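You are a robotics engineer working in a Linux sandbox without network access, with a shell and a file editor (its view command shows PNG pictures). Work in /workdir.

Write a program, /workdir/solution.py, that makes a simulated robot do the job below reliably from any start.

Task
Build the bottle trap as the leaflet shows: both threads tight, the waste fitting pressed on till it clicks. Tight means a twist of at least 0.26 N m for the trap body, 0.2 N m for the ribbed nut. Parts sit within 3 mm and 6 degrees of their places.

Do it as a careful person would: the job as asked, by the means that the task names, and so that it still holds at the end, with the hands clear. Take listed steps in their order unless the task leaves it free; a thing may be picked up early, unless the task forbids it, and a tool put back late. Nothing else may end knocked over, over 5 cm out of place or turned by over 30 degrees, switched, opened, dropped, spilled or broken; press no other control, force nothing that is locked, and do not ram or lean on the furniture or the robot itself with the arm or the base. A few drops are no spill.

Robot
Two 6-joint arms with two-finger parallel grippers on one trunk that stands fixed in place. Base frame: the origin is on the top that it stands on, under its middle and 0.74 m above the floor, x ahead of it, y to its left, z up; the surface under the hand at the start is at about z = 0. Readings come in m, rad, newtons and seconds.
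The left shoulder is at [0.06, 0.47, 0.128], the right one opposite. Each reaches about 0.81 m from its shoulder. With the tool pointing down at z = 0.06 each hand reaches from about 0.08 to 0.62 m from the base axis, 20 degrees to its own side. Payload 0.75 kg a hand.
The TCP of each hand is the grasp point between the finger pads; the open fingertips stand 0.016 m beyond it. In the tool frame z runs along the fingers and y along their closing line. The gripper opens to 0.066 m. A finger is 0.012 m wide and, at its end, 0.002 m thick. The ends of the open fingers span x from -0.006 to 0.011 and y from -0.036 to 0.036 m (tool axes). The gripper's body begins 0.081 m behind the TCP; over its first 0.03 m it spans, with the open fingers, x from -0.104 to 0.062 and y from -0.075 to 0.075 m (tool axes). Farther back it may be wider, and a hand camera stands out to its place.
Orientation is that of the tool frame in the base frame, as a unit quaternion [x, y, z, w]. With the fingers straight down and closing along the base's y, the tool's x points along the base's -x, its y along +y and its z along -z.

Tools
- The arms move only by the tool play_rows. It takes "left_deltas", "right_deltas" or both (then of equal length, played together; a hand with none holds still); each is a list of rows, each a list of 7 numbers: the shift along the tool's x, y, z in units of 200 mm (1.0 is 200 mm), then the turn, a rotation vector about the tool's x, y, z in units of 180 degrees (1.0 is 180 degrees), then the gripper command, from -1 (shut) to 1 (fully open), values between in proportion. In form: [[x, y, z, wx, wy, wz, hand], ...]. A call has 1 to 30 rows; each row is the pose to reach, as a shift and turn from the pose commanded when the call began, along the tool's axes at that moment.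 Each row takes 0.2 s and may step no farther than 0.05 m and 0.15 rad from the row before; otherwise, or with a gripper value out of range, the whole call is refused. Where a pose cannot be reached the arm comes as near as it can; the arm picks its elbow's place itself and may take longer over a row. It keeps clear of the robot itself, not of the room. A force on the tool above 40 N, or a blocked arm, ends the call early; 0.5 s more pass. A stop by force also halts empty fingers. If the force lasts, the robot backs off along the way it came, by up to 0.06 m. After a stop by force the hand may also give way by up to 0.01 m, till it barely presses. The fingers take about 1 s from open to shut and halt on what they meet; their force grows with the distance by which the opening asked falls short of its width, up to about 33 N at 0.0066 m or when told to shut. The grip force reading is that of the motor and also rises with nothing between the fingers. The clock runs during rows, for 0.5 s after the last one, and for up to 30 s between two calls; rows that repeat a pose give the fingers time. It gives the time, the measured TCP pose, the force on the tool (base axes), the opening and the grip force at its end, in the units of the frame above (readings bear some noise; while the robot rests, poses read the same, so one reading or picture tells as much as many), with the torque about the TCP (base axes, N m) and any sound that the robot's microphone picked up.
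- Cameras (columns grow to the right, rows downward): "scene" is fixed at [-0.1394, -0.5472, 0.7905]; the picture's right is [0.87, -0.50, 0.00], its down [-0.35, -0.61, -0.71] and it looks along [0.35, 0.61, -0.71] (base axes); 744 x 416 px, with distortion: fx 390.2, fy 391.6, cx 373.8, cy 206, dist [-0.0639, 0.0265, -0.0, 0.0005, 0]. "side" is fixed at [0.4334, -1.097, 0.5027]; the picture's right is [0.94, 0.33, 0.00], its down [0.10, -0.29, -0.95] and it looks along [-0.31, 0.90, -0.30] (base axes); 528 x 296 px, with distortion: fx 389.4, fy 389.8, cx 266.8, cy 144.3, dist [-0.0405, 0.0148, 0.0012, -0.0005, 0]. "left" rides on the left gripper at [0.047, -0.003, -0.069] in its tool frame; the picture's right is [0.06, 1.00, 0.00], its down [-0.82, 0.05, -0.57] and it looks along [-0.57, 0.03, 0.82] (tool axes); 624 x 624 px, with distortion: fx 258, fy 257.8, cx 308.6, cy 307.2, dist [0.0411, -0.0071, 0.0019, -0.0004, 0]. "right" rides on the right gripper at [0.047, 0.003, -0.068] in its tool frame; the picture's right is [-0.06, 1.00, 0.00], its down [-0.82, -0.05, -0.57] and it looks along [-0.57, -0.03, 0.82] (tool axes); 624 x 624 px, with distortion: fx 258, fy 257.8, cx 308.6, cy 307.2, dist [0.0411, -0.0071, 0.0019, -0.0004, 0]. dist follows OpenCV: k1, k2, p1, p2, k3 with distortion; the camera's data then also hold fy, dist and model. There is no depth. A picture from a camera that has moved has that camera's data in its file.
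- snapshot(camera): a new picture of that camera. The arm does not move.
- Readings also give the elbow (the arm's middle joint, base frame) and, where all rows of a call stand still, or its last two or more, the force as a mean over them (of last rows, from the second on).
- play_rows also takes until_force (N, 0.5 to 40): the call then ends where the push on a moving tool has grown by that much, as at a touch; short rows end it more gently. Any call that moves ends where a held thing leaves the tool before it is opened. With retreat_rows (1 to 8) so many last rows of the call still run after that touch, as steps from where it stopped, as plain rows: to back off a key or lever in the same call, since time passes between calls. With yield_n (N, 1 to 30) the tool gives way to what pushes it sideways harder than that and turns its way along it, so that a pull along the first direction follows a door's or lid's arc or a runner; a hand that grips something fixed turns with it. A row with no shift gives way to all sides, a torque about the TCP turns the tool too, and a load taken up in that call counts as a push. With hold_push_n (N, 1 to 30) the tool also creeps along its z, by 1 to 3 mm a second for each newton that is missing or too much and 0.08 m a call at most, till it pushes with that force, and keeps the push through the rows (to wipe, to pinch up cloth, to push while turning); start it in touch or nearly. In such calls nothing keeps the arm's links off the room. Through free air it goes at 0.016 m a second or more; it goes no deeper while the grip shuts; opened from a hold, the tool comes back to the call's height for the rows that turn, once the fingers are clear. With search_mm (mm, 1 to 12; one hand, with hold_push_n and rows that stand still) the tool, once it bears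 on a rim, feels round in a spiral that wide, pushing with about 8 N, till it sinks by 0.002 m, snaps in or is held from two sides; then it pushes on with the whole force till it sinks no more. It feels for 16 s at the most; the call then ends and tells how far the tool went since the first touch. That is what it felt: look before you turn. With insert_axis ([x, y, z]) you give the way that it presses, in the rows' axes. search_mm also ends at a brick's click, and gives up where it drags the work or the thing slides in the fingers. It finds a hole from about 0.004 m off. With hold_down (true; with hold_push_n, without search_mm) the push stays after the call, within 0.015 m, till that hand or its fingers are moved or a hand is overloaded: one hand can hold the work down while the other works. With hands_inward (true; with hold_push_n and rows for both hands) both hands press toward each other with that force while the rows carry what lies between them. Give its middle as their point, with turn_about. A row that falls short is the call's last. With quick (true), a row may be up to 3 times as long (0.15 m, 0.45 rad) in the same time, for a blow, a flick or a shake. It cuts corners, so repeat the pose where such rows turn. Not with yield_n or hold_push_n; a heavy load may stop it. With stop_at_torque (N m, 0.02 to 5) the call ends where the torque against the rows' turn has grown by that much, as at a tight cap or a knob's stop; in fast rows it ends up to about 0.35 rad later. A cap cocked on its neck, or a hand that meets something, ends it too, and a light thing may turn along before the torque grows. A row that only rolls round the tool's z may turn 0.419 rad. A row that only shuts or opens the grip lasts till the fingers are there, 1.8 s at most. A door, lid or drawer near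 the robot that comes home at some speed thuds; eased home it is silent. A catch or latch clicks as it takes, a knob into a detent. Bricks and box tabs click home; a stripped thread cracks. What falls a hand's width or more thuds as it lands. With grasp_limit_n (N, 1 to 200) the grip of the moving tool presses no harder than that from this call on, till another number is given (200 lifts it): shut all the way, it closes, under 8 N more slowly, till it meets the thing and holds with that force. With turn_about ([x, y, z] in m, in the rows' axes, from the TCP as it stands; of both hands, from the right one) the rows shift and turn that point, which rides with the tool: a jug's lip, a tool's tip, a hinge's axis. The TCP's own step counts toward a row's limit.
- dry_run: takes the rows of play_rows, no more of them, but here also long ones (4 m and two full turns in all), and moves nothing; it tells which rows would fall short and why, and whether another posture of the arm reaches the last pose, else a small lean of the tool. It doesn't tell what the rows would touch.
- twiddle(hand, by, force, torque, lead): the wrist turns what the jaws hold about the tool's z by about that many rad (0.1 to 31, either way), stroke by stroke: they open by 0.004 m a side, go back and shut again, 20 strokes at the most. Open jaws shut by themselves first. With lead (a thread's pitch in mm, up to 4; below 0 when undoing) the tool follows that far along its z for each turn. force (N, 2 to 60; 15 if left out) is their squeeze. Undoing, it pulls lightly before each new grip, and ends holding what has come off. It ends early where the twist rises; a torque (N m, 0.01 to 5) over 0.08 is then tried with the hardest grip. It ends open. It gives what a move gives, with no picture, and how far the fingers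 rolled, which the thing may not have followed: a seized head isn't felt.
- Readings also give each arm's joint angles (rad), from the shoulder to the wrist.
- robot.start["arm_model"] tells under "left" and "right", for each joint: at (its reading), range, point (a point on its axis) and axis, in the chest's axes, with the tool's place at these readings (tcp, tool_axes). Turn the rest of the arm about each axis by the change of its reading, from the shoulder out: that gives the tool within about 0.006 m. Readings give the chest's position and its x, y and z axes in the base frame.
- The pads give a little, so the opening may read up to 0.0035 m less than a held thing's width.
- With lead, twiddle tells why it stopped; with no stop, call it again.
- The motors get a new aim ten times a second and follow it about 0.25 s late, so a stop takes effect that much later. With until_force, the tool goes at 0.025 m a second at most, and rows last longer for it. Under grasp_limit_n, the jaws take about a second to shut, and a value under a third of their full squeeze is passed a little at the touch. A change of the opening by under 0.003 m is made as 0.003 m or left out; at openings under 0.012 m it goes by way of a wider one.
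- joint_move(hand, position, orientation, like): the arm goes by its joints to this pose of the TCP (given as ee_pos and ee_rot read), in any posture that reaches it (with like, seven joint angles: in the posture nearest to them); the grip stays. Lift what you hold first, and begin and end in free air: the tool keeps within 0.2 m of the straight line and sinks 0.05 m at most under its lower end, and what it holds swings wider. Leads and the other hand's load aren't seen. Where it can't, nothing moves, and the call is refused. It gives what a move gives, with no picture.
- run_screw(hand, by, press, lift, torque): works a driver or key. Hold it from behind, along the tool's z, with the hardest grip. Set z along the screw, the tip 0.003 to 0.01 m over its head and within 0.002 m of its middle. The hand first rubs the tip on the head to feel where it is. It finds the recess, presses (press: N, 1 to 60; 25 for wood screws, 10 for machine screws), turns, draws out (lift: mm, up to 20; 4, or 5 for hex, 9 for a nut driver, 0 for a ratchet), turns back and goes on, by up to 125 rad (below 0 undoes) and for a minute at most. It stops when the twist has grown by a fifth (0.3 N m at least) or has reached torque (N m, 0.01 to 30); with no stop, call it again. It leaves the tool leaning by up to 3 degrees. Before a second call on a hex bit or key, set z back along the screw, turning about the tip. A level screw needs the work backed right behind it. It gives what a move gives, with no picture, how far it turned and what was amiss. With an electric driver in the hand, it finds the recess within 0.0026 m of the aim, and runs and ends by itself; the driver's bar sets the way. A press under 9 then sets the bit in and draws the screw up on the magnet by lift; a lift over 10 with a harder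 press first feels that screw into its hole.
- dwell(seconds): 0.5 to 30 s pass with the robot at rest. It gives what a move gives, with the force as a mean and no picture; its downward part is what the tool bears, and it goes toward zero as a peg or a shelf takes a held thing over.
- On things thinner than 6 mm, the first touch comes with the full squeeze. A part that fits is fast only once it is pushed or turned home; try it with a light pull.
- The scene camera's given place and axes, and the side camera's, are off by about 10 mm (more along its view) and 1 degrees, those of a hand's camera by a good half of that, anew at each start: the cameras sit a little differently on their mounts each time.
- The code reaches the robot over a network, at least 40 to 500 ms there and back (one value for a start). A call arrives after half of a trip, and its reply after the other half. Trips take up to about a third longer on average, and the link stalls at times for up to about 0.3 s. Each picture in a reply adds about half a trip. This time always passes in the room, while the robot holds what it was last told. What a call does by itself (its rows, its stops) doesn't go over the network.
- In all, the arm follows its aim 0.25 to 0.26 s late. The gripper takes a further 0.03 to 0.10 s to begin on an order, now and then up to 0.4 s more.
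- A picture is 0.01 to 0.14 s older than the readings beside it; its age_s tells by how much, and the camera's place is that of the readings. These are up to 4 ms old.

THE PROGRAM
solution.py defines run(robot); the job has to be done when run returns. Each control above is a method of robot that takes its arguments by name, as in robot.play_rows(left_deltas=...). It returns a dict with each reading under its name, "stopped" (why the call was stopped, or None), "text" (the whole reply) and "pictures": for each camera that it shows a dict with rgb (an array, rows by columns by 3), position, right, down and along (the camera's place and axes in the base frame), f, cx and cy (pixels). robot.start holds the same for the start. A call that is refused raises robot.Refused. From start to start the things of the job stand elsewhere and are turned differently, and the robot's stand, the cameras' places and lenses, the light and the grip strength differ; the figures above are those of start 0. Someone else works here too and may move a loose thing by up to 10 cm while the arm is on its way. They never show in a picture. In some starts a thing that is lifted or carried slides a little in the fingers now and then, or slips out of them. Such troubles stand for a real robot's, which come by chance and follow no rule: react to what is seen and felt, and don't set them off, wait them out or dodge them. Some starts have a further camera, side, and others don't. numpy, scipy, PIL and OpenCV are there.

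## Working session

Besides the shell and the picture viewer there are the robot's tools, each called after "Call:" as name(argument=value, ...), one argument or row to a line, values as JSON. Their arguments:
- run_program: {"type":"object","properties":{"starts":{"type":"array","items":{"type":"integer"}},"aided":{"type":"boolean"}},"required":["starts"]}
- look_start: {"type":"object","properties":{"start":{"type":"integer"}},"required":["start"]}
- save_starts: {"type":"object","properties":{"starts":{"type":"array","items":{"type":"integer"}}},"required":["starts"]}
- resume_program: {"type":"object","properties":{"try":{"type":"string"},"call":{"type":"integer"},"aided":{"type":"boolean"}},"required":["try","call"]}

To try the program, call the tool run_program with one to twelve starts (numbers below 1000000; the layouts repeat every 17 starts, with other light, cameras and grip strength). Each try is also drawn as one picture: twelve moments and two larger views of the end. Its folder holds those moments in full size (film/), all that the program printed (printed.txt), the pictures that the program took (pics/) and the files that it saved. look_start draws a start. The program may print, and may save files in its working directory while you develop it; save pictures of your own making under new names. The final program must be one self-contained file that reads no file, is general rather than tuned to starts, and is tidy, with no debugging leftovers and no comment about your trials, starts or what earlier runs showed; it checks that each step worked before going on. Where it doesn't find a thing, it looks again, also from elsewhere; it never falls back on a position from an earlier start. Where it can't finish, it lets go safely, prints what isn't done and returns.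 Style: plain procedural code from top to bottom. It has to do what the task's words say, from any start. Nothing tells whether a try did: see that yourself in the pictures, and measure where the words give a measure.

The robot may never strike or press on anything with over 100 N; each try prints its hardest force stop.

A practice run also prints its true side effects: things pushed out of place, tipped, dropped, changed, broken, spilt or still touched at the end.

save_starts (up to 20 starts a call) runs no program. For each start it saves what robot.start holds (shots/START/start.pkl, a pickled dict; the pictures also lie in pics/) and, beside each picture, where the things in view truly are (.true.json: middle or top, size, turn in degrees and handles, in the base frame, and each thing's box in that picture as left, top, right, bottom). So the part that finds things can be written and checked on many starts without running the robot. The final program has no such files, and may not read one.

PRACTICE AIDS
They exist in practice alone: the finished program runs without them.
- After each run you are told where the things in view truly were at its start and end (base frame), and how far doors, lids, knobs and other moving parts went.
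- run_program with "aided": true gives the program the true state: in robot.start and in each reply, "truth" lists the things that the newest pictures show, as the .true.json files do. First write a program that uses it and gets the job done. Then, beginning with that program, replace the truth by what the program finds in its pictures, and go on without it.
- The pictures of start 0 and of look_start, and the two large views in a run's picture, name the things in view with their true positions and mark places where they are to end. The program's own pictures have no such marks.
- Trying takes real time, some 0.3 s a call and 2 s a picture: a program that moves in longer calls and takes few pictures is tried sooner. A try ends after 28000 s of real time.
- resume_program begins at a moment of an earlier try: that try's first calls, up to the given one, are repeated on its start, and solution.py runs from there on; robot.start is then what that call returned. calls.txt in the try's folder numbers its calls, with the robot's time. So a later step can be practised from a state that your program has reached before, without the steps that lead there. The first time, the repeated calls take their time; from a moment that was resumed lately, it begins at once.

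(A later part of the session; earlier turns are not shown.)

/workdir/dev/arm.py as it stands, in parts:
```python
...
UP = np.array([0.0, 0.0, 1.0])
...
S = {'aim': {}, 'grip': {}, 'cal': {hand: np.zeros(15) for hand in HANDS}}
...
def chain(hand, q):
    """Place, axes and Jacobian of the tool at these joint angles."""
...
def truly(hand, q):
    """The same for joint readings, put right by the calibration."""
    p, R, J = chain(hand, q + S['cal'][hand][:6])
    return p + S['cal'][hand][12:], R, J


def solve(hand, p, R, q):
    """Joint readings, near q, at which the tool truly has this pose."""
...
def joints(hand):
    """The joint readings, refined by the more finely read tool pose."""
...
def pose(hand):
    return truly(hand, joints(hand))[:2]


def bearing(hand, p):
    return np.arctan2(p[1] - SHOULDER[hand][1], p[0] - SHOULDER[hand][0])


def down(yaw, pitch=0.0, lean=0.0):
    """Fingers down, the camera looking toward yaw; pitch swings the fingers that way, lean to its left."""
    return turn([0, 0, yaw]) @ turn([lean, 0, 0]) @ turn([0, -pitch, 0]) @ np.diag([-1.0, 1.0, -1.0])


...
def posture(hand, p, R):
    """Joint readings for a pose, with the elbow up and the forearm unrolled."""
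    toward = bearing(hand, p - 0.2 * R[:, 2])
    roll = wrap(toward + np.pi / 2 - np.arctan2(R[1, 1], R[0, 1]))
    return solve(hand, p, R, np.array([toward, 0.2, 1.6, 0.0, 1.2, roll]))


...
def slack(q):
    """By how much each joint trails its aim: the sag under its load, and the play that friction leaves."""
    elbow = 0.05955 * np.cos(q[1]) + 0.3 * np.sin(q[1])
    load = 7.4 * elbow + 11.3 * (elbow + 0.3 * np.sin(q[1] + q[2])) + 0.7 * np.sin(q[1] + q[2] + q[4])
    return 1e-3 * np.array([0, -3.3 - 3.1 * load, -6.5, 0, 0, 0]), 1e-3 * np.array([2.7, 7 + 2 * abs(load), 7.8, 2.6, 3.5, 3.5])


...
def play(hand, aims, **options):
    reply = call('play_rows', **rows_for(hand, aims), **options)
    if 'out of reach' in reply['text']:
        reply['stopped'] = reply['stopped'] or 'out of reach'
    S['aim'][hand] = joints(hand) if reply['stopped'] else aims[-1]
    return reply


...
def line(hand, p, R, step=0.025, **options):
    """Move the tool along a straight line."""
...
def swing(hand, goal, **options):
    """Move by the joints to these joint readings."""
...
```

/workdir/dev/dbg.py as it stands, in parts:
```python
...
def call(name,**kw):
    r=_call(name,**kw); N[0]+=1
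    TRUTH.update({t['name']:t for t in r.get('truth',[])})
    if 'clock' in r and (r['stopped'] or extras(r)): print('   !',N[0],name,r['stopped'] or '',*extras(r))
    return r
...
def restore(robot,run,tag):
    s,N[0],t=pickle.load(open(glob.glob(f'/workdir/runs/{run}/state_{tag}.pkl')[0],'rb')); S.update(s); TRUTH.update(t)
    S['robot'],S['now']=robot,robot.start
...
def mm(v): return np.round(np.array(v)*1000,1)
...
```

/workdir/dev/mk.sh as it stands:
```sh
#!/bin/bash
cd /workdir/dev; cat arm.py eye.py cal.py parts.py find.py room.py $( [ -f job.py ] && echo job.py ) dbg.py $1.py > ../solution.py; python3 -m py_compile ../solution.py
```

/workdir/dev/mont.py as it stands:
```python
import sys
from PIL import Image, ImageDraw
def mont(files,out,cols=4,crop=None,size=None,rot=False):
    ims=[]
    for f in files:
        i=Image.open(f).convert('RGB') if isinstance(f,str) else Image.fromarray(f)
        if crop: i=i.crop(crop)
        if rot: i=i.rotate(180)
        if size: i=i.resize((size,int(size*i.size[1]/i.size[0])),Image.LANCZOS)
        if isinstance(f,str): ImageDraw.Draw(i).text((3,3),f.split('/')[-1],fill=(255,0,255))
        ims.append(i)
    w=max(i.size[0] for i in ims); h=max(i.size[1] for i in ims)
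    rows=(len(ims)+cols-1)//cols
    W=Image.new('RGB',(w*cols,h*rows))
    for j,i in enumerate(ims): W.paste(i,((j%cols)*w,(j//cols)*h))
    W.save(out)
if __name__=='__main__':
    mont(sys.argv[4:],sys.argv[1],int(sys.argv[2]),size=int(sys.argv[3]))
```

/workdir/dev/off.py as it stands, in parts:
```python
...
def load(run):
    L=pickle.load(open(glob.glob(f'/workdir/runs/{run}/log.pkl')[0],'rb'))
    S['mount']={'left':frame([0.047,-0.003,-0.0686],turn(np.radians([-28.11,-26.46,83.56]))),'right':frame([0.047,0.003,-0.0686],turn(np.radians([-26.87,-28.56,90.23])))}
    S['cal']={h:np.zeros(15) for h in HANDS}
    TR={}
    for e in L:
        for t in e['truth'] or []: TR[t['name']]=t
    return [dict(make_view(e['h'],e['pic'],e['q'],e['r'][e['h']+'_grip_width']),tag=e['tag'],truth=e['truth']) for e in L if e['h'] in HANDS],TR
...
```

Call:
resume_program(
  try="016_start5",
  call=129,
)

```text
start 5: the program ran to its end; ended at 582 s after 96 calls; force stops 0; side effects: none; picture: runs/020_start5/film.png
truly, at the start (base frame, m): sediment cup middle [0.101, 0.011, 0.024], turned -77.0 degrees; sealing ring middle [0.04, 0.226, 0.014], turned -84.0 degrees; dip tube middle [0.213, 0.241, 0.067], turned -133.0 degrees; rubber washer middle [0.084, -0.204, 0.015], turned -75.0 degrees; waste strainer middle [0.248, -0.213, 0.021], turned -100.0 degrees; trap body middle [0.132, 0.262, 0.043], turned -84.0 degrees; ribbed nut middle [0.123, -0.297, 0.017], turned -86.0 degrees; waste fitting middle [0.158, -0.183, 0.027], turned 138.0 degrees; trap leaflet middle [0.482, 0.052, 0.133], turned -77.0 degrees; trap parts tray middle [0.11, 0.233, 0.009], turned -84.0 degrees; waste parts tray middle [0.163, -0.229, 0.007], turned -75.0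 degrees
truly, at the end (base frame, m): sediment cup middle [0.147, 0.0, 0.024], turned -21.0 degrees; sealing ring middle [0.04, 0.226, 0.014], turned -84.0 degrees; dip tube middle [0.213, 0.241, 0.067], turned -133.0 degrees; rubber washer middle [0.084, -0.204, 0.015], turned -75.0 degrees; waste strainer middle [0.248, -0.213, 0.021], turned -100.0 degrees; trap body middle [0.132, 0.262, 0.043], turned -84.0 degrees; ribbed nut middle [0.123, -0.297, 0.017], turned -86.0 degrees; waste fitting middle [0.158, -0.183, 0.027], turned 138.0 degrees; waste parts tray middle [0.163, -0.229, 0.007], turned -75.0 degrees; trap parts tray middle [0.11, 0.233, 0.009], turned -84.0 degrees; trap leaflet middle [0.482, 0.052, 0.133], turned -77.0 degrees
 0.4 -0.8 -4.2 -0.1  2.6  0.1] [ 0.   1.  -3.7]
fast [ 1.  1. -1.  1.  1.  1.] [-1.8 -3.4 10.   3.9 -0.  -0.3] [-2.3  0.4 -5.   2.6  1.8 -0.3] [-0.4 -0.4  2.1  1.4 -0.7 -0.1] [-0.4 -1.   1.3]
fast [ 1.  1.  1. -1.  1. -1.] [-1.5 -2.3  4.3 -1.1 -0.4  1.3] [-3.1 -6.4  3.   1.9 -2.1 -1.8] [ 0.3 -0.5  2.   0.4 -1.9  0. ] [-1.1  0.1  2.2]
fast [ 1.  1.  1.  1. -1. -1.] [ 2.6 -5.2  8.4 -0.7 -4.2  1.5] [ 2.4  0.7  3.1  2.1 -2.5  3.3] [-0.1 -0.7 -0.6 -0.   0.1 -0. ] [ 1.5  0.5 -1.3]
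fast mean [ 0.2  0.2  1.1  1.1 -1.9  1.9] sd [2.2 3.2 4.8 1.2 2.9 2.4] xyz sd [0.9 0.7 1.9]
slow [-1. -1.  1.  1. -1.  1.] [-3.1 -2.   9.2  2.3 -7.6 -5.6] [-1.3  5.1 -5.4  0.2  2.7 -1.4] [ 0.  -0.7 -0.1  0.   0.3  0. ] [-0.5 -0.9 -0.8]
slow [ 1. -1.  1.  1. -1. -1.] [-3.3  3.5 -4.1  0.3 -2.1 -0.7] [ 0.7  1.8  2.1  2.1 -2.6  3.8] [ 0.2 -1.   4.7 -2.  -2.9 -0.5] [ 0.7  0.1 -1.5]
slow [ 1.  1.  1. -1.  1. -1.] [ 2.5 -2.4  4.1 -0.  -2.5  3.4] [-2.3  7.  -7.8  0.5  2.5 -0.5] [-1.  -1.   1.5  1.5 -1.1 -0. ] [-0.7 -1.6 -1.1]
slow [-1.  1. -1. -1.  1.  1.] [-1.5  2.5 -1.3  2.   2.3 -1.5] [-0.7  0.3 -0.2  2.2  2.5 -0.5] [ 0.5 -0.9  1.3 -0.5 -1.   0.1] [ 0.   0.5 -0.1]
slow [-1. -1. -1.  1. -1.  1.] [  0.  -15.2  19.   -1.3  -0.3   1.3] [ 4.4 -6.   0.5  0.2 -4.5  6.5] [ 0.1  0.   1.8  0.1 -0.6  0. ] [ 2.3 -0.3  2.7]
slow [-1. -1.  1.  1. -1. -1.] [ 2.7 -3.6  7.  -2.7 -9.   5.4] [ 0.1  5.   2.5  0.2 -4.2  3.4] [ 0.2 -1.4  1.8  0.1 -0.4  0. ] [ 0.1 -0.2 -3.2]
slow mean [ 0.1  2.2 -1.4  0.9 -0.6  1.9] sd [2.1 4.3 3.9 0.9 3.2 2.9] xyz sd [1.  0.7 1.8]
slow3 [ 1. -1.  1. -1.  1. -1.] [ 3.4  6.7 -9.9  4.6 -0.5  3.4] [ 2.   0.1 -2.8  0.2  1.2  3.6] [-0.9 -0.1  0.6  1.9 -1.3 -0.2] [ 1.1 -0.2  0.8]
slow3 [ 1.  1.  1. -1.  1. -1.] [-1.5  2.1  6.1 -0.8 -5.8  1.3] [-0.9 -0.2  1.6  2.1 -0.2 -1.6] [-0.1 -0.3 -0.2  0.2 -0.2 -0. ] [-0.1  0.3 -0.4]
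slow3 [ 1. -1.  1. -1.  1. -1.] [  2.  -11.1  15.2  -3.2  -7.5   1.5] [-1.6 -0.1 -2.3  0.2  2.9  1.3] [-0.1 -0.5 -0.6 -0.  -0.  -0. ] [-0.7 -0.1  0.7]
slow3 [ 1.  1.  1. -1.  1.  1.] [-3.7 -5.5  5.8  1.7  1.2 -7.8] [ 1.  -0.2 -0.9  2.1 -0.6  3.6] [-0.4 -0.5 -0.1 -0.   0.2  0.2] [ 0.9 -0.2  0.3]
slow3 [ 1. -1.  1.  1. -1. -1.] [-0.9 -1.6 -1.9  4.2  3.2 -1.7] [-1.2 -1.4  3.1  2.4 -3.9  1.8] [-0.  -0.5 -0.3 -0.  -0.3 -0. ] [-0.1 -0.  -0.2]
slow3 [ 1. -1.  1.  1.  1.  1.] [ 2.4 -5.2  8.2  2.  -4.8 -1.9] [ 3.   0.8 -2.3  0.4  1.6  5.4] [-0.4 -0.9  1.7 -0.2 -2.1 -0.1] [1.5 0.  0.3]
slow3 mean [ 0.4 -0.2 -0.6  1.2  0.2  2.3] sd [1.7 0.7 2.2 1.  2.1 2.2] xyz sd [0.8 0.2 0.4]
```

```bash
cd /workdir; head -14 runs/020_start5/printed.txt; sed -n 130,140p runs/020_start5/calls.txt; cat dev/t5.py | head -40
```

```text
none [ 1.  1.  1. -1. -1. -1.] [ 1.7 -8.   8.  -0.7 -2.2 -1.9] [ 0.8 -9.1 11.3  1.9 -5.3  1.4] [ 0.1 -0.   1.7  0.  -0.4  0. ] [0.4 1.8 1. ]
none [-1. -1. -1.  1.  1.  1.] [-0.7 -3.9  4.7 -0.5  1.7 -0.5] [-0.9 -3.4  4.9  0.2 -0.1 -0.5] [-0.5 -0.3 -1.5 -0.2  0.4 -0.1] [-0.6  1.1  0.2]
none [1. 1. 1. 1. 1. 1.] [-3.4  2.   0.9  0.1 -2.1 -3.4] [-3.3  2.3 -2.2  0.4 -0.1 -3.4] [ 0.5 -0.4 -1.   0.1  1.  -0.2] [-1.4 -0.8 -0.4]
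none [ 1.  1. -1.  1.  1. -1.] [-1.2  3.3 -2.1 -0.9  3.2 -1.6] [-0.9  2.5 -1.  -0.9  2.5 -0.7] [ 0.   0.2 -3.3  1.1  1.9 -0. ] [-0.7  0.1 -0.9]
none [-1.  1.  1. -1.  1.  1.] [ 1.3  5.1 -4.3  0.5 -0.2  3.4] [ 1.1  3.7 -2.3  2.3 -4.6  1.4] [-0.6 -0.5  1.6 -0.2 -0.   0.5] [ 1.2 -1.3 -1.1]
none [ 1. -1. -1.  1. -1.  1.] [-3.2 -2.6 15.3  4.4 -9.4 -1.7] [-3.5 -2.3 14.6  1.7 -6.1 -1.6] [-0.4 -1.  -2.5  0.4  1.1 -0.1] [-1.7  2.1 -3.3]
none mean [-1.1 -1.1  4.2  0.9 -2.3 -0.6] sd [1.8 4.4 6.7 1.1 3.2 1.7] xyz sd [1.  1.3 1.3]
fast [-1. -1. -1. -1. -1. -1.] [-5.4 -4.7 13.2 -1.1 -7.5 -1.6] [ 2.   3.8 -2.8 -0.2  1.1  5.4] [-0.8 -0.6 -1.5  0.7  0.7  0.1] [ 1.  -0.3 -1. ]
fast [-1. -1. -1.  1.  1.  1.] [ 4.5  2.1 -5.8 -0.6  6.1  6.8] [ 2.1  1.2 -1.3 -0.2 -2.7  3.3] [ 0.1 -0.1 -1.4 -0.8  0.7  0. ] [ 1.1 -0.7 -0.2]
fast [-1.  1.  1. -1. -1.  1.] [-0.4 -0.7  4.8  2.5 -3.9 -0.5] [ 0.3  1.8  9.8  0.2 -7.1  1.3] [ 0.4 -0.8 -4.2 -0.1  2.6  0.1] [ 0.   1.  -3.7]
fast [ 1.  1. -1.  1.  1.  1.] [-1.8 -3.4 10.   3.9 -0.  -0.3] [-2.3  0.4 -5.   2.6  1.8 -0.3] [-0.4 -0.4  2.1  1.4 -0.7 -0.1] [-0.4 -1.   1.3]
fast [ 1.  1.  1. -1.  1. -1.] [-1.5 -2.3  4.3 -1.1 -0.4  1.3] [-3.1 -6.4  3.   1.9 -2.1 -1.8] [ 0.3 -0.5  2.   0.4 -1.9  0. ] [-1.1  0.1  2.2]
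fast [ 1.  1.  1.  1. -1. -1.] [ 2.6 -5.2  8.4 -0.7 -4.2  1.5] [ 2.4  0.7  3.1  2.1 -2.5  3.3] [-0.1 -0.7 -0.6 -0.   0.1 -0. ] [ 1.5  0.5 -1.3]
fast mean [ 0.2  0.2  1.1  1.1 -1.9  1.9] sd [2.2 3.2 4.8 1.2 2.9 2.4] xyz sd [0.9 0.7 1.9]
130 316.1 s play_rows
131 317.6 s play_rows
132 318.9 s play_rows
133 322.8 s dwell
134 324.2 s play_rows
135 325.7 s play_rows
136 327.0 s play_rows
137 330.9 s dwell
138 332.3 s play_rows
139 333.8 s play_rows
140 335.1 s play_rows
from cal1 import *
from mont import mont
ims=[]
for s in (1,12):
    L=pickle.load(open(f'../runs/005_start{s}/log.pkl','rb'))['log']
    for h in ('left','right'):
        m=np.mean([e['pic']['rgb'].astype(np.float32) for e in L if e['h']==h],0)
        np.save(f'mean_{s}_{h}.npy',m)
        ims.append((255*(m/255)**0.5).astype(np.uint8))
    del L
a=cv2.resize(ims[1],None,fx=2,fy=2,interpolation=cv2.INTER_CUBIC)
for x in range(0,624,50):
    for y in range(0,624,50): cv2.circle(a,(2*x,2*y),2,(255,0,255),-1)
mont([a[400:]],'../pics/a.png',1)
```

```bash
cd /workdir; cat > dev/e6.py <<'E'
def run(robot):
  R_=[]
  try:
    restore(robot,'016_start5','cup')
    h='left'
    p=np.array([0.15,0,0.13]); R=down(bearing(h,p)); q=posture(h,p,R); sag,band=slack(q)
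    swing(h,q); play(h,[q+sag]*2)
    def go(tag,a,n=2):
        play(h,[q+sag+a]*n); R_.append((tag,a,joints(h)-q,S['now'][h+'_force'],S['now'][h+'_wrist_torque'],S['now']['clock']))
    e=np.eye(6)
    for k in range(5): go('still',0*q)
    for k in list(range(0,24))+list(range(24,-12,-1)): go('waist',e[0]*k*0.0005)
    for k in range(10): go('jump',e[0]*0.02*(k%2),5)
    go('x',0*q)
    for k in list(range(0,20))+list(range(20,-20,-1)): go('elbow',e[2]*k*0.001)
    for k in range(10): go('jump2',e[2]*0.03*(k%2),5)
  finally: pickle.dump(R_,open('r.pkl','wb'))
E
dev/mk.sh e6
```

```text
(no output)
```

Call:
resume_program(
  try="016_start5",
  call=129,
)

```text
start 5: the program ran to its end; ended at 516 s after 148 calls; force stops 0; side effects: none; picture: runs/021_start5/film.png
truly, at the start (base frame, m): sediment cup middle [0.101, 0.011, 0.024], turned -77.0 degrees; sealing ring middle [0.04, 0.226, 0.014], turned -84.0 degrees; dip tube middle [0.213, 0.241, 0.067], turned -133.0 degrees; rubber washer middle [0.084, -0.204, 0.015], turned -75.0 degrees; waste strainer middle [0.248, -0.213, 0.021], turned -100.0 degrees; trap body middle [0.132, 0.262, 0.043], turned -84.0 degrees; ribbed nut middle [0.123, -0.297, 0.017], turned -86.0 degrees; waste fitting middle [0.158, -0.183, 0.027], turned 138.0 degrees; trap leaflet middle [0.482, 0.052, 0.133], turned -77.0 degrees; trap parts tray middle [0.11, 0.233, 0.009], turned -84.0 degrees; waste parts tray middle [0.163, -0.229, 0.007], turned -75.0 degrees
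truly, at the end (base frame, m): sediment cup middle [0.147, 0.0, 0.024], turned -21.0 degrees; sealing ring middle [0.04, 0.226, 0.014], turned -84.0 degrees; dip tube middle [0.213, 0.241, 0.067], turned -133.0 degrees; rubber washer middle [0.084, -0.204, 0.015], turned -75.0 degrees; waste strainer middle [0.248, -0.213, 0.021], turned -100.0 degrees; trap body middle [0.132, 0.262, 0.043], turned -84.0 degrees; ribbed nut middle [0.123, -0.297, 0.017], turned -86.0 degrees; waste fitting middle [0.158, -0.183, 0.027], turned 138.0 degrees; trap parts tray middle [0.11, 0.233, 0.009], turned -84.0 degrees; waste parts tray middle [0.163, -0.229, 0.007], turned -75.0 degrees; trap leaflet middle [0.482, 0.052, 0.133], turned -77.0 degrees
```

```bash
cd /workdir; cat dev/plot.py; python3 - <<'E'
import pickle,numpy as np
np.set_printoptions(precision=1,suppress=True,linewidth=200)
for t,a,e,F,T,c in pickle.load(open('/workdir/runs/021_start5/r.pkl','rb')): print(t,round(a.sum()*1000,1),*np.round(e*1000,1),'|',*F)
E
```

```text
import numpy as np, cv2
def scat(series,w=300,h=300,title='',line=False):
    im=np.full((h,w,3),255,np.uint8)
    X=np.concatenate([s[0] for s in series]); Y=np.concatenate([s[1] for s in series])
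    x0,x1,y0,y1=X.min(),X.max()+1e-9,Y.min(),Y.max()+1e-9
    f=lambda x,y:(int(10+(x-x0)/(x1-x0)*(w-20)),int(h-20-(y-y0)/(y1-y0)*(h-40)))
    cv2.line(im,f(x0,0),f(x1,0),(200,200,200)); cv2.line(im,f(0,y0),f(0,y1),(200,200,200))
    for (x,y),c in zip(series,[(200,0,0),(0,0,200),(0,150,0),(150,0,150),(0,150,150),(0,0,0)]*9):
        for a,b in zip(x,y): cv2.circle(im,f(a,b),2,c,-1)
        if line: cv2.polylines(im,[np.array([f(a,b) for a,b in zip(x,y)])],False,c)
    cv2.putText(im,f'{title} y[{y0:.3g},{y1:.3g}]',(2,12),0,0.42,(0,0,0)); cv2.putText(im,f'x[{x0:.3g},{x1:.3g}]',(2,h-4),0,0.42,(0,0,0))
    return im
still 0.0 1.1 -10.7 13.4 1.9 -7.5 -0.8 | 1.7 -12.3 3.2
still 0.0 0.9 -10.7 13.7 1.9 -7.4 -0.8 | 2.1 -10.6 2.7
still 0.0 0.7 -11.1 14.7 2.5 -8.1 -0.5 | 2.1 -9.3 2.2
still 0.0 0.6 -11.4 15.4 2.4 -9.1 -0.6 | 2.0 -8.8 1.2
still 0.0 0.6 -11.4 15.6 2.4 -9.1 -0.6 | 1.5 -8.0 1.2
waist 0.0 0.5 -11.6 16.1 2.4 -9.3 -0.6 | 1.1 -6.6 1.8
waist 0.5 0.5 -11.8 16.1 2.4 -9.3 -0.6 | -1.0 3.8 -3.4
waist 1.0 0.4 -12.2 15.5 2.4 -9.1 -0.6 | 0.2 1.5 -1.1
waist 1.5 0.6 -12.4 14.9 2.1 -9.5 -0.6 | -2.0 10.0 -5.8
waist 2.0 0.7 -11.9 13.7 2.2 -9.0 -0.5 | -1.4 6.9 -3.0
waist 2.5 0.7 -12.1 13.5 2.5 -9.3 -0.5 | -1.2 5.9 -2.5
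waist 3.0 0.8 -11.7 12.1 2.5 -8.9 -0.5 | -1.4 6.7 -2.0
waist 3.5 0.9 -11.8 11.7 2.5 -9.4 -0.5 | -2.3 5.9 -2.2
waist 4.0 0.9 -11.3 4.9 2.5 -1.8 -0.5 | -2.6 14.2 -6.0
waist 4.5 1.0 -11.4 4.4 2.6 -2.0 -0.5 | -2.9 12.6 -4.9
waist 5.0 1.1 -11.1 3.3 2.6 -1.8 -0.4 | -1.8 10.7 -3.4
waist 5.5 1.1 -10.9 2.5 2.6 -0.7 -0.4 | -2.6 8.9 -3.7
waist 6.0 1.7 -11.0 2.4 2.2 -0.6 -0.3 | -1.2 3.9 -0.5
waist 6.5 1.9 -11.0 2.4 2.1 -0.7 -3.5 | -1.1 3.7 -0.1
waist 7.0 2.0 -10.7 1.9 2.2 -0.4 -3.5 | -1.0 7.0 -3.1
waist 7.5 2.4 -10.9 1.3 2.4 -0.6 -3.4 | -1.4 6.3 -1.4
waist 8.0 4.0 -10.4 -0.1 2.4 1.6 -3.1 | -3.8 14.7 -5.3
waist 8.5 4.1 -10.4 -0.5 2.5 1.4 -3.1 | -3.4 14.9 -4.8
waist 9.0 4.4 -9.4 -2.2 2.3 2.2 -3.6 | -2.3 5.1 -1.1
waist 9.5 4.5 -9.4 -2.3 2.4 2.1 -3.6 | -1.7 4.9 -0.8
waist 10.0 4.8 -9.4 -2.3 2.5 2.1 -3.5 | -1.4 4.9 -1.4
waist 10.5 5.2 -9.2 -2.3 2.0 2.0 -3.4 | -0.3 -7.0 3.8
waist 11.0 5.5 -9.2 -1.3 2.1 1.1 -3.4 | 0.5 -7.0 3.5
waist 11.5 5.5 -9.1 -1.1 2.2 1.2 -3.4 | -0.4 2.1 0.5
waist 12.0 5.7 -9.0 -1.1 2.2 1.1 -3.3 | 0.1 1.7 0.1
waist 11.5 5.7 -9.0 -1.1 2.2 1.1 -3.3 | -0.6 1.7 0.1
waist 11.0 5.9 -8.9 -0.9 2.3 1.2 -3.3 | 1.2 -7.7 3.3
waist 10.5 5.9 -8.8 -0.5 2.3 1.3 -3.3 | 0.3 -1.6 1.4
waist 10.0 5.9 -8.7 -0.3 2.0 1.6 -3.3 | -0.3 -1.5 0.9
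waist 9.5 5.9 -9.1 0.9 2.1 1.1 -3.3 | 0.4 1.2 0.3
waist 9.0 5.9 -9.1 0.9 2.1 1.1 -3.3 | 0.6 1.0 0.6
waist 8.5 5.7 -8.9 0.8 2.0 1.0 -3.3 | 0.9 2.0 0.4
waist 8.0 5.7 -8.8 0.9 2.0 0.9 -3.3 | 0.0 1.7 1.5
waist 7.5 5.7 -8.2 -0.3 2.0 1.4 -3.3 | 0.1 9.5 -2.6
waist 7.0 5.5 -8.3 -0.4 1.9 1.3 -3.4 | -0.3 8.1 -2.6
waist 6.5 5.3 -7.8 -1.1 1.8 1.5 -3.4 | -0.1 6.9 -1.9
waist 6.0 5.3 -7.7 -1.3 1.8 1.4 -3.4 | -0.4 6.9 -0.8
waist 5.5 4.7 -7.3 -2.4 2.2 1.9 -3.5 | -1.3 6.5 -1.4
waist 5.0 4.8 -7.1 -2.7 2.2 1.6 -3.5 | -0.9 7.1 -3.1
waist 4.5 4.6 -7.2 -2.9 2.2 1.6 -3.5 | -1.1 3.6 -0.6
waist 4.0 4.5 -7.2 -2.9 2.1 1.6 -3.6 | 0.0 4.4 -0.9
waist 3.5 4.5 -7.1 -3.1 2.1 2.2 -3.6 | -0.8 2.8 -0.7
waist 3.0 4.2 -7.0 -3.0 2.3 2.0 -0.7 | 1.3 -3.1 0.3
waist 2.5 4.1 -7.0 -2.9 2.2 2.5 -0.7 | -0.9 8.5 -3.5
waist 2.0 4.0 -7.1 -2.9 2.2 2.6 -0.7 | 1.1 -1.5 2.1
waist 1.5 3.7 -6.9 -2.8 2.3 2.5 -0.2 | 0.7 -1.2 1.4
waist 1.0 2.8 -6.7 -2.8 2.3 2.4 -0.4 | -0.4 5.8 -0.9
waist 0.5 2.7 -6.3 -3.9 2.2 3.0 -0.4 | -0.7 5.4 -0.5
waist 0.0 2.2 -6.3 -4.0 2.0 2.9 -0.5 | -1.6 11.9 -3.3
waist -0.5 2.0 -5.8 -4.8 1.9 3.0 -0.5 | -1.6 10.6 -2.9
waist -1.0 2.0 -5.5 -6.1 1.9 4.2 -0.5 | -2.8 9.2 -1.8
waist -1.5 0.9 -5.7 -6.3 2.1 4.1 -0.8 | -0.1 5.4 -0.1
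waist -2.0 0.7 -5.5 -6.3 2.0 4.1 -0.8 | 0.6 -3.0 2.8
waist -2.5 0.6 -5.4 -6.2 1.7 4.2 -0.8 | 0.3 0.8 0.5
waist -3.0 0.2 -5.2 -6.1 1.8 4.2 -0.3 | 0.9 0.5 0.3
waist -3.5 0.1 -5.2 -5.9 1.8 4.3 -0.4 | 1.0 -0.7 0.8
waist -4.0 0.1 -5.1 -5.4 1.8 4.5 -0.3 | 1.7 -0.5 1.0
waist -4.5 -1.7 -5.2 -4.6 1.8 4.3 -1.5 | 2.6 -7.1 2.6
waist -5.0 -2.3 -5.2 -4.4 2.2 4.4 -1.6 | 0.3 1.0 0.5
waist -5.5 -2.4 -4.9 -4.3 2.1 4.7 -1.7 | 0.9 1.0 0.3
jump 0.0 -2.6 -5.0 -4.3 2.1 4.8 -1.7 | -0.2 0.7 0.6
jump 20.0 17.9 -5.3 -2.8 -1.2 1.4 3.1 | 1.5 -9.9 4.7
jump 0.0 3.3 -5.3 -2.3 3.8 1.7 1.3 | 1.4 -6.2 3.4
jump 20.0 19.8 -5.7 1.2 0.3 -0.3 1.5 | 0.3 -9.9 4.0
jump 0.0 4.2 -5.5 2.1 -0.1 -0.5 3.5 | 0.8 -1.8 -0.7
jump 20.0 19.6 -5.7 4.1 0.2 1.4 5.3 | -3.0 11.0 -4.9
jump 0.0 6.1 -5.2 2.4 0.5 1.5 3.5 | 1.9 -3.8 1.0
jump 20.0 17.6 -5.8 4.0 2.0 -4.4 3.2 | 0.3 -5.2 3.1
jump 0.0 7.6 -5.7 4.0 -1.1 -4.2 5.5 | 1.5 -4.6 2.0
jump 20.0 16.2 -6.3 4.5 3.8 -4.7 1.8 | -1.8 5.6 -2.9
x 0.0 5.4 -6.1 4.0 -0.2 -4.1 1.2 | 1.5 -0.8 0.6
elbow 0.0 5.2 -6.2 4.1 -0.3 -4.1 1.2 | 0.6 -1.2 0.6
elbow 1.0 4.6 -6.2 4.1 0.1 -4.0 1.0 | 0.6 -0.2 -0.9
elbow 2.0 4.4 -6.0 3.7 0.1 -0.5 1.0 | -0.9 8.2 -3.1
elbow 3.0 4.4 -5.4 2.6 0.0 -0.1 1.0 | -0.7 7.1 -2.6
elbow 4.0 3.3 -5.6 2.6 0.1 -0.0 -0.2 | -0.8 6.6 -3.1
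elbow 5.0 2.6 -5.5 2.2 0.1 -0.3 -0.4 | -0.7 3.3 -0.8
elbow 6.0 2.7 -5.3 2.4 -0.7 -0.3 -0.3 | 2.9 -8.8 3.3
elbow 7.0 2.6 -5.6 3.7 -0.7 -0.8 -0.4 | 2.4 -8.3 2.1
elbow 8.0 2.9 -5.7 5.6 -0.6 -0.7 -0.3 | 2.1 -9.6 3.8
elbow 9.0 2.7 -5.5 5.9 -0.6 -0.6 -0.3 | -0.7 0.8 -0.4
elbow 10.0 2.8 -5.6 6.0 -0.6 -0.5 -0.3 | 0.2 -0.2 -0.5
elbow 11.0 2.8 -5.5 6.1 -0.6 -0.5 -0.3 | 1.8 -5.1 3.1
elbow 12.0 2.6 -6.0 7.3 -0.7 -1.0 -0.4 | 1.2 -2.6 1.8
elbow 13.0 2.7 -5.8 7.4 -0.6 -0.6 -0.3 | 0.4 -1.2 2.8
elbow 14.0 2.6 -5.8 8.0 -0.6 -0.3 -0.4 | 2.1 -7.0 3.0
elbow 15.0 2.6 -5.6 8.3 -0.6 -0.2 -0.4 | 1.1 -5.3 2.4
elbow 16.0 2.5 -5.4 9.3 -1.0 -0.3 -0.4 | 0.9 -5.0 3.8
elbow 17.0 2.3 -5.7 10.6 -1.0 -0.8 -0.4 | 1.0 -4.4 2.5
elbow 18.0 2.4 -5.8 11.4 -1.0 -2.0 -0.4 | 0.2 -2.9 2.0
elbow 19.0 2.7 -5.4 13.7 -0.8 -2.0 -0.3 | 2.1 -6.7 3.0
elbow 20.0 2.6 -5.6 15.3 -0.9 -2.3 -0.4 | 2.3 -8.4 4.5
elbow 19.0 2.5 -5.8 16.0 -0.9 -2.5 -0.4 | 1.2 -5.4 1.3
elbow 18.0 2.1 -6.0 16.0 -1.1 -2.0 -0.5 | -0.7 7.9 -2.6
elbow 17.0 2.0 -6.1 15.3 -1.1 -2.1 -0.5 | -1.1 6.8 -1.9
elbow 16.0 2.0 -5.9 14.5 -1.1 -0.9 -0.5 | -0.7 6.1 -3.4
elbow 15.0 1.8 -5.9 14.3 -1.2 -1.0 -0.5 | -0.9 4.7 -2.4
elbow 14.0 1.8 -6.1 14.3 -1.2 -0.9 -0.5 | -0.6 4.1 -2.4
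elbow 13.0 2.0 -5.6 13.4 -1.1 1.9 -0.5 | -3.1 11.7 -5.1
elbow 12.0 1.8 -5.9 8.0 -1.2 6.8 -0.5 | -3.0 13.4 -4.9
elbow 11.0 1.8 -5.3 6.1 -1.2 8.5 -0.5 | -2.1 11.6 -4.3
elbow 10.0 1.9 -5.8 6.3 -0.4 3.0 -0.5 | 0.7 -3.4 2.8
elbow 9.0 1.9 -5.6 6.4 -0.4 2.9 -0.5 | 1.8 -3.3 2.8
elbow 8.0 1.3 -5.6 6.4 0.0 2.9 -0.6 | 0.6 -1.7 2.1
elbow 7.0 1.3 -5.4 6.3 -0.0 2.8 -0.6 | 1.3 -2.5 2.8
elbow 6.0 1.3 -5.8 5.6 0.2 2.4 -0.6 | -1.9 13.0 -4.8
elbow 5.0 0.9 -5.2 4.0 0.1 2.6 -0.7 | -2.4 12.2 -4.7
elbow 4.0 0.9 -4.9 2.7 0.2 2.6 -0.4 | -1.3 10.1 -3.5
elbow 3.0 1.1 -5.2 1.1 0.3 4.3 -0.3 | -2.4 14.8 -5.0
elbow 2.0 1.1 -4.8 -0.3 0.3 4.7 -0.4 | -1.9 13.0 -4.9
elbow 1.0 1.1 -4.7 -2.3 0.5 3.0 -0.4 | 0.9 -2.6 1.8
elbow 0.0 1.0 -4.6 -2.4 0.4 2.9 -0.4 | 1.4 -1.3 1.1
elbow -1.0 1.0 -4.7 -2.1 0.4 2.7 -0.4 | -0.2 -2.0 -0.1
elbow -2.0 0.8 -4.5 -2.5 0.4 2.8 -0.4 | -1.0 7.2 -2.1
elbow -3.0 0.6 -4.2 -4.1 0.6 3.0 -0.5 | -1.9 12.0 -4.8
elbow -4.0 0.8 -4.2 -5.0 0.6 2.4 -0.4 | -2.0 10.8 -4.1
elbow -5.0 0.7 -4.1 -5.9 0.6 2.5 -0.4 | -1.8 9.5 -4.5
elbow -6.0 0.2 -4.5 -6.1 2.0 2.7 -0.6 | -2.0 9.3 -5.0
elbow -7.0 0.1 -4.0 -7.1 1.9 2.8 -0.6 | 0.9 -4.4 1.8
elbow -8.0 0.1 -4.5 -6.2 1.9 2.3 -0.6 | 1.6 -4.4 1.8
elbow -9.0 0.1 -4.5 -6.2 1.9 2.3 -0.6 | 0.8 -2.2 1.0
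elbow -10.0 -0.0 -4.4 -7.1 2.0 2.6 -0.4 | -0.2 6.2 -2.3
elbow -11.0 0.0 -4.2 -7.7 1.7 2.4 -0.4 | -0.8 5.9 -1.5
elbow -12.0 -0.7 -4.4 -10.0 2.3 2.5 -0.5 | -2.4 12.3 -4.8
elbow -13.0 -0.5 -4.2 -11.1 2.6 2.0 -0.5 | -0.7 5.8 -1.4
elbow -14.0 -0.2 -4.9 -11.8 3.0 1.8 -0.4 | -1.7 12.9 -4.2
elbow -15.0 -0.3 -4.6 -12.8 3.9 1.8 -0.5 | -1.8 10.4 -3.9
elbow -16.0 -0.1 -4.4 -14.3 3.7 2.1 -0.4 | -1.9 9.0 -2.6
elbow -17.0 -0.2 -4.1 -14.7 3.7 1.7 -0.5 | -2.1 11.4 -4.4
elbow -18.0 -0.1 -4.3 -15.1 3.7 1.2 -0.4 | 0.6 -3.9 2.1
elbow -19.0 -0.6 -3.9 -16.3 4.1 1.7 -0.5 | -1.2 10.7 -4.9
jump2 0.0 -0.4 -4.2 -4.9 3.7 -2.4 -0.5 | 0.6 -7.1 3.2
jump2 30.0 0.1 -4.1 18.0 2.0 1.2 -0.4 | 0.1 -5.6 2.3
jump2 0.0 0.2 -4.8 1.7 2.1 3.1 -0.4 | -2.2 11.2 -4.4
jump2 30.0 0.9 -4.0 13.8 2.0 2.8 -0.8 | 0.8 -4.5 3.4
jump2 0.0 2.3 -4.0 0.9 2.2 0.9 1.7 | -2.1 3.8 -0.6
jump2 30.0 2.5 -4.4 25.9 2.5 -3.6 1.6 | 1.9 -7.7 4.4
jump2 0.0 2.3 -4.1 9.9 2.2 -3.9 1.6 | -2.3 9.3 -4.0
jump2 30.0 2.3 -4.2 32.0 0.3 -7.8 1.7 | 0.4 -5.5 0.9
jump2 0.0 2.0 -3.9 8.6 1.8 -5.1 1.6 | 0.0 8.6 -4.1
jump2 30.0 1.7 -4.2 20.1 1.8 -2.8 1.5 | 2.2 -6.3 2.2
```

```bash
cd /workdir; cat > dev/e6.py <<'E'
def run(robot):
  R_=[]
  try:
    restore(robot,'016_start5','cup')
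    h='left'
    p=np.array([0.15,0,0.13]); R=down(bearing(h,p)); q=posture(h,p,R); sag,band=slack(q)
    swing(h,q); play(h,[q+sag]*2)
    def rec(tag):
        J=chain(h,joints(h))[2]; R_.append((tag,joints(h)-q,J.T@np.r_[S['now'][h+'_force'],S['now'][h+'_wrist_torque']],S['now']['clock']))
    def raw(tag,rows):
        call('play_rows',left_deltas=[[*r,1.0] for r in rows]); rec(tag)
    z=[0]*6
    for k in range(3): raw('still',[z]*3)
    for s in (0.02,0.2,1):
        for k in range(8): raw(f'x{s}',[[s/200,0,0,0,0,0],z,z,z])
    for k in range(6): raw('z1',[[0,0,1/200,0,0,0],z,z,z])
    for k in range(6): raw('roll',[[0,0,0,0,0,0.01],z,z,z])
    def jm(a):
        c,Rc,_=chain(h,q+sag+a); call('joint_move',hand=h,position=list(c),orientation=list(Rotation.from_matrix(Rc).as_quat()),like=list(S['now'][h+'_joint angles'])); rec('jm')
    for k in range(8): jm(np.array([0.0005*(k%2),0,0,0,0,0]))
    for k in range(10): jm(np.array([0.02,0,0.03,0,0,0])*(k%2))
  finally: pickle.dump(R_,open('r.pkl','wb'))
E
dev/mk.sh e6
```

```text
(no output)
```

Call:
resume_program(
  try="016_start5",
  call=129,
)

```text
start 5: the program ran to its end; ended at 402 s after 59 calls; force stops 0; side effects: none; picture: runs/022_start5/film.png
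truly, at the start (base frame, m): sediment cup middle [0.101, 0.011, 0.024], turned -77.0 degrees; sealing ring middle [0.04, 0.226, 0.014], turned -84.0 degrees; dip tube middle [0.213, 0.241, 0.067], turned -133.0 degrees; rubber washer middle [0.084, -0.204, 0.015], turned -75.0 degrees; waste strainer middle [0.248, -0.213, 0.021], turned -100.0 degrees; trap body middle [0.132, 0.262, 0.043], turned -84.0 degrees; ribbed nut middle [0.123, -0.297, 0.017], turned -86.0 degrees; waste fitting middle [0.158, -0.183, 0.027], turned 138.0 degrees; trap leaflet middle [0.482, 0.052, 0.133], turned -77.0 degrees; trap parts tray middle [0.11, 0.233, 0.009], turned -84.0 degrees; waste parts tray middle [0.163, -0.229, 0.007], turned -75.0 degrees
truly, at the end (base frame, m): sediment cup middle [0.147, 0.0, 0.024], turned -21.0 degrees; sealing ring middle [0.04, 0.226, 0.014], turned -84.0 degrees; dip tube middle [0.213, 0.241, 0.067], turned -133.0 degrees; rubber washer middle [0.084, -0.204, 0.015], turned -75.0 degrees; waste strainer middle [0.248, -0.213, 0.021], turned -100.0 degrees; trap body middle [0.132, 0.262, 0.043], turned -84.0 degrees; ribbed nut middle [0.123, -0.297, 0.017], turned -86.0 degrees; waste fitting middle [0.158, -0.183, 0.027], turned 138.0 degrees; trap parts tray middle [0.11, 0.233, 0.009], turned -84.0 degrees; waste parts tray middle [0.163, -0.229, 0.007], turned -75.0 degrees; trap leaflet middle [0.482, 0.052, 0.133], turned -77.0 degrees
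```

```bash
cd /workdir; python3 - <<'E'
import pickle,numpy as np
c0=0
for t,e,T,c in pickle.load(open('/workdir/runs/022_start5/r.pkl','rb')): print(t,*np.round(e*1000,1),'|',*np.round(T,2),'|',round(c-c0,1)); c0=c
E
```

```text
still 0.7 -9.6 11.2 2.3 -2.3 -0.5 | -0.26 -1.55 -3.75 -0.13 -1.99 0.02 | 318.9
still 0.5 -9.6 11.4 2.3 -2.2 -1.4 | 0.16 -0.87 -3.02 0.02 -1.76 0.01 | 1.5
still 0.4 -10.6 13.1 2.2 -2.9 -1.4 | -0.02 -0.65 -2.62 -0.08 -1.59 0.01 | 1.5
x0.02 0.4 -10.8 13.7 2.2 -4.2 -1.4 | 0.2 -0.47 -2.08 0.06 -1.25 0.01 | 1.7
x0.02 0.3 -10.9 13.8 2.2 -4.0 -1.4 | 0.34 -0.38 -1.74 0.09 -1.02 0.02 | 1.6
x0.02 0.3 -11.4 14.8 2.2 -4.6 -1.4 | 0.14 -0.36 -1.83 0.05 -1.13 0.04 | 1.7
x0.02 0.2 -11.6 14.8 2.1 -4.5 -1.4 | -0.11 -0.31 -1.68 -0.08 -1.06 0.0 | 1.7
x0.02 0.2 -11.5 15.2 2.1 -4.3 -1.4 | 0.1 -0.02 -1.26 -0.0 -0.89 -0.02 | 1.7
x0.02 0.2 -11.9 15.4 2.1 -4.4 -1.4 | -0.09 0.38 -0.84 -0.02 -0.75 0.04 | 1.7
x0.02 0.2 -12.1 15.3 2.1 -4.4 -1.4 | 0.01 0.07 -1.03 -0.02 -0.76 0.0 | 1.6
x0.02 0.1 -12.2 15.6 2.1 -5.0 -1.4 | -0.25 0.09 -1.04 -0.13 -0.76 0.0 | 1.7
x0.2 0.2 -12.0 9.9 2.0 -4.8 -1.4 | 0.57 1.01 2.55 0.15 1.48 0.04 | 1.6
x0.2 0.1 -12.2 9.6 2.1 -5.2 -1.7 | -0.18 0.4 2.02 -0.12 1.37 0.05 | 1.7
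x0.2 -0.7 -11.8 6.5 2.5 -4.5 -1.6 | 0.16 2.49 4.92 -0.03 2.48 0.0 | 1.7
x0.2 -1.3 -11.8 6.1 3.9 -4.8 -1.8 | -0.12 -0.46 -0.32 -0.1 0.02 0.0 | 1.7
x0.2 -1.5 -11.7 6.2 3.9 -4.8 -1.6 | -0.02 0.23 0.21 -0.06 0.11 -0.02 | 1.7
x0.2 -1.5 -11.5 5.8 3.9 -4.7 -1.6 | 0.23 0.88 2.64 0.0 1.51 0.02 | 1.6
x0.2 -1.5 -10.9 4.7 3.9 -4.3 -1.6 | 0.7 -0.29 -0.01 0.26 0.17 0.0 | 1.7
x0.2 -1.7 -10.9 4.7 3.9 -4.3 -1.6 | 0.36 0.44 1.61 0.08 1.07 0.01 | 1.7
x1 -1.6 -10.9 4.5 3.9 -4.4 -1.6 | -0.18 0.86 2.04 -0.11 1.2 0.03 | 1.7
x1 -1.4 -11.1 4.4 4.0 -4.3 -1.5 | -0.46 0.44 1.72 -0.24 1.13 -0.0 | 1.6
x1 -1.5 -10.8 2.6 3.9 -4.1 -1.6 | -0.37 2.17 4.94 -0.19 2.71 0.02 | 1.7
x1 -1.6 -10.7 1.6 3.9 -4.4 -1.6 | 0.21 0.85 3.04 0.02 1.84 0.0 | 1.7
x1 -1.6 -10.4 1.6 3.9 -4.1 -1.6 | 0.04 -1.39 -2.24 0.05 -0.97 0.04 | 1.7
x1 -1.6 -10.2 1.9 3.9 -4.1 -1.6 | 0.05 -0.46 0.15 0.02 0.31 0.03 | 1.7
x1 -1.4 -10.3 2.0 4.0 -4.0 -1.5 | 0.01 0.99 1.59 -0.08 0.57 -0.04 | 1.7
x1 -1.4 -10.4 2.5 4.0 -4.3 -1.5 | 0.46 -0.85 -1.72 0.19 -0.91 0.05 | 1.6
z1 -1.6 -9.9 1.5 3.9 -2.8 -1.6 | 0.07 1.75 3.72 -0.04 1.87 0.01 | 1.7
z1 -1.6 -9.4 0.8 3.9 -2.6 -1.6 | 0.71 0.54 2.08 0.3 1.19 0.05 | 1.7
z1 -1.6 -9.5 0.6 3.9 -2.7 -1.6 | 0.06 0.22 0.96 0.05 0.6 0.07 | 1.7
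z1 -1.7 -9.3 0.9 3.8 -2.6 -1.6 | 0.27 -1.15 -1.58 0.08 -0.65 -0.03 | 1.7
z1 -1.5 -9.1 1.3 3.9 -2.5 -1.6 | -0.64 -0.56 -0.27 -0.27 0.11 0.03 | 1.6
z1 -1.5 -9.4 2.4 3.9 -4.1 -1.6 | 0.08 -1.13 -2.3 0.07 -1.14 0.02 | 1.7
roll -1.6 -9.2 1.6 4.0 -0.2 -0.4 | 0.24 0.57 2.43 0.14 1.61 0.04 | 1.7
roll -1.6 -9.1 1.5 4.0 -0.3 3.6 | 0.01 0.67 1.97 -0.0 1.08 0.02 | 1.7
roll -1.6 -8.9 0.7 4.0 0.8 3.6 | -0.12 0.88 3.33 -0.04 2.01 0.06 | 1.6
roll -1.7 -8.5 -0.7 4.0 1.3 -0.5 | -0.17 1.43 3.77 -0.06 2.05 0.06 | 1.7
roll -1.4 -8.4 -1.8 3.9 2.0 5.2 | -0.27 1.44 3.51 -0.09 1.87 0.05 | 1.7
roll -1.6 -7.9 -2.7 4.0 2.1 1.7 | -0.08 1.6 3.83 -0.03 2.04 0.05 | 1.6
jm -1.5 -7.9 -3.2 3.9 2.6 1.2 | 0.31 0.33 1.39 0.15 0.78 0.03 | 1.1
jm -1.4 -7.3 -4.2 3.9 3.2 1.2 | 0.28 -0.11 0.92 0.15 0.61 0.03 | 1.1
jm -1.4 -7.3 -4.2 3.9 3.2 1.2 | 0.22 0.05 0.93 0.12 0.55 0.01 | 1.1
jm -1.2 -7.3 -4.3 4.0 3.1 1.2 | -0.24 0.27 1.19 -0.1 0.7 0.02 | 1.1
jm -1.2 -7.4 -4.1 4.0 3.3 1.3 | -0.04 0.3 1.03 -0.06 0.54 -0.0 | 1.1
jm -1.2 -7.4 -4.1 4.0 3.3 1.3 | -0.26 0.27 0.96 -0.03 0.52 0.06 | 1.0
jm -1.0 -7.3 -4.1 4.0 3.2 1.3 | 0.15 -0.19 0.51 0.06 0.36 0.02 | 1.1
jm -1.0 -7.3 -4.1 4.0 3.2 1.3 | -0.04 -0.03 0.57 -0.06 0.37 -0.0 | 1.1
jm -1.0 -7.3 -4.1 4.0 3.2 1.3 | 0.23 0.38 0.71 0.13 0.29 0.02 | 1.0
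jm 17.8 -7.5 22.3 -1.1 -0.4 3.3 | -0.54 -1.73 -3.3 -0.1 -1.68 -0.01 | 1.2
jm 7.0 -6.6 7.7 -3.2 0.9 3.2 | 0.84 2.12 4.21 0.41 2.33 -0.04 | 1.1
jm 17.3 -7.0 22.9 0.0 1.0 3.2 | -0.0 -1.1 -2.64 0.06 -1.46 0.0 | 1.2
jm 3.9 -6.9 13.0 1.7 -0.8 -0.7 | 0.04 1.75 3.5 0.0 2.24 -0.03 | 1.1
jm 17.6 -7.0 22.2 0.2 -0.7 1.3 | -0.38 -1.73 -3.07 -0.04 -1.5 0.02 | 1.1
jm 4.1 -6.6 6.4 2.0 -0.8 -0.7 | 0.78 2.43 4.32 0.28 2.15 -0.04 | 1.1
jm 16.1 -7.0 22.3 -0.1 -0.5 -0.3 | 0.2 -1.8 -2.8 0.07 -1.27 0.01 | 1.1
jm 2.7 -6.5 5.9 2.3 -1.0 -0.4 | 0.15 2.05 4.14 -0.03 2.1 -0.02 | 1.1
jm 15.9 -7.4 26.8 -0.1 -0.8 -0.3 | -0.3 -1.85 -3.49 -0.16 -1.64 -0.02 | 1.1
```

```bash
cd /workdir; cat > dev/e6.py <<'E'
def nudge(h,step,gain=1.0,hold=3,jm=False):
    q=joints(h); sag,band=slack(q)
    if jm:
        for a in (q+step+sag+np.sign(step)*band*gain,q+step+sag):
            c,Rc,_=chain(h,a); call('joint_move',hand=h,position=list(c),orientation=list(Rotation.from_matrix(Rc).as_quat()),like=list(S['now'][h+'_joint angles'])); S['aim'][h]=a
        return
    play(h,[q+step+sag+np.sign(step)*band*gain]*hold+[q+step+sag]*2)
def run(robot):
  R_=[]
  try:
    restore(robot,'016_start5','cup')
    h='left'; rng=np.random.default_rng(1)
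    p=np.array([0.15,0,0.13]); R=down(bearing(h,p)); q=posture(h,p,R); sag,band=slack(q)
    for trial in range(8):
        jm=trial%2
        line(h,p+UP*0.03,R); line(h,p,R); out=[mm(pose(h)[0]-p)]
        for k in range(5):
            q0=joints(h); c,_,J=truly(h,q0); step=np.zeros(6)
            step[3:5]=np.linalg.solve(J[:2,3:5],(p-c)[:2]); step[np.abs(step)<0.0012]=0
            nudge(h,step,jm=jm); out.append(mm(pose(h)[0]-p)); R_.append((jm,step,joints(h)-q0))
        q0=joints(h); step=np.array([0,0.012,0,0,0,0]); nudge(h,step,jm=jm); R_.append((jm,step,joints(h)-q0))
        print(jm,*out,'drop',mm(pose(h)[0]-p))
  finally: pickle.dump(R_,open('r.pkl','wb'))
E
dev/mk.sh e6
```

```text
(no output)
```

Call:
resume_program(
  try="016_start5",
  call=129,
)

```text
start 5: the program ran to its end; ended at 439 s after 88 calls; force stops 0; side effects: none; picture: runs/023_start5/film.png
truly, at the start (base frame, m): sediment cup middle [0.101, 0.011, 0.024], turned -77.0 degrees; sealing ring middle [0.04, 0.226, 0.014], turned -84.0 degrees; dip tube middle [0.213, 0.241, 0.067], turned -133.0 degrees; rubber washer middle [0.084, -0.204, 0.015], turned -75.0 degrees; waste strainer middle [0.248, -0.213, 0.021], turned -100.0 degrees; trap body middle [0.132, 0.262, 0.043], turned -84.0 degrees; ribbed nut middle [0.123, -0.297, 0.017], turned -86.0 degrees; waste fitting middle [0.158, -0.183, 0.027], turned 138.0 degrees; trap leaflet middle [0.482, 0.052, 0.133], turned -77.0 degrees; trap parts tray middle [0.11, 0.233, 0.009], turned -84.0 degrees; waste parts tray middle [0.163, -0.229, 0.007], turned -75.0 degrees
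truly, at the end (base frame, m): sediment cup middle [0.147, 0.0, 0.024], turned -21.0 degrees; sealing ring middle [0.04, 0.226, 0.014], turned -84.0 degrees; dip tube middle [0.213, 0.241, 0.067], turned -133.0 degrees; rubber washer middle [0.084, -0.204, 0.015], turned -75.0 degrees; waste strainer middle [0.248, -0.213, 0.021], turned -100.0 degrees; trap body middle [0.132, 0.262, 0.043], turned -84.0 degrees; ribbed nut middle [0.123, -0.297, 0.017], turned -86.0 degrees; waste fitting middle [0.158, -0.183, 0.027], turned 138.0 degrees; waste parts tray middle [0.163, -0.229, 0.007], turned -75.0 degrees; trap parts tray middle [0.11, 0.233, 0.009], turned -84.0 degrees; trap leaflet middle [0.482, 0.052, 0.133], turned -77.0 degrees
0 [-0.2  3.2 -0.6] [-0.5  0.8 -1.3] [ 1.1  0.9 -1.4] [-0.2  0.6 -1.4] [-0.2  0.4 -1. ] [-0.1 -0.7  1. ] drop [ 0.  -0.9 -5.6]
1 [-0.5  1.6  1.6] [ 0.4 -0.   1.3] [-0.4 -0.   1.5] [-0.3 -0.1  1.7] [-0.2 -0.1  1.9] [0.  0.1 2.2] drop [ 0.1 -0.1 -2.8]
0 [ 0.6 -1.1  0.2] [-0.4  0.7  0.2] [-0.1 -0.9  0.4] [ 0.2 -0.7  0.4] [ 0.2 -0.3  0.6] [0.2 0.2 0.3] drop [ 0.3  0.5 -4.5]
1 [-2.   0.7 -2.5] [-0.6  0.8 -2.2] [-0.5  0.6 -1.8] [-0.3  0.4 -1.4] [-0.2 -0.1 -1.2] [-0.  -0.2 -0.8] drop [ 0.1 -0.3 -5.6]
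0 [ 0.6  0.3 -1.6] [-0.   0.9 -1.6] [ 0.3 -0.6 -1.7] [-0.1  1.  -1.6] [ 0.   0.6 -1.4] [ 0.   0.3 -1. ] drop [ 0.2  0.  -5.5]
1 [-0.1 -0.   1.1] [-0.   0.   1.1] [-0.  -0.2  1.4] [ 0.1 -0.2  1.8] [ 0.1 -0.2  2. ] [ 0.2 -0.2  2.2] drop [ 0.4 -0.4 -2.8]
0 [ 1.   0.5 -1. ] [-0.5 -0.  -1.3] [-0.5  0.  -1.4] [-0.6  0.2 -1.5] [-0.4 -0.  -1.2] [-0.4 -0.1 -1. ] drop [-1.1  0.  -6.1]
1 [ 0.9  0.1 -2.9] [ 0.2 -0.  -3.1] [ 0.2 -0.  -2.6] [ 0.3 -0.  -2.4] [ 0.3 -0.3 -2.3] [ 0.3 -0.3 -2.2] drop [ 0.4  0.  -7.1]
```

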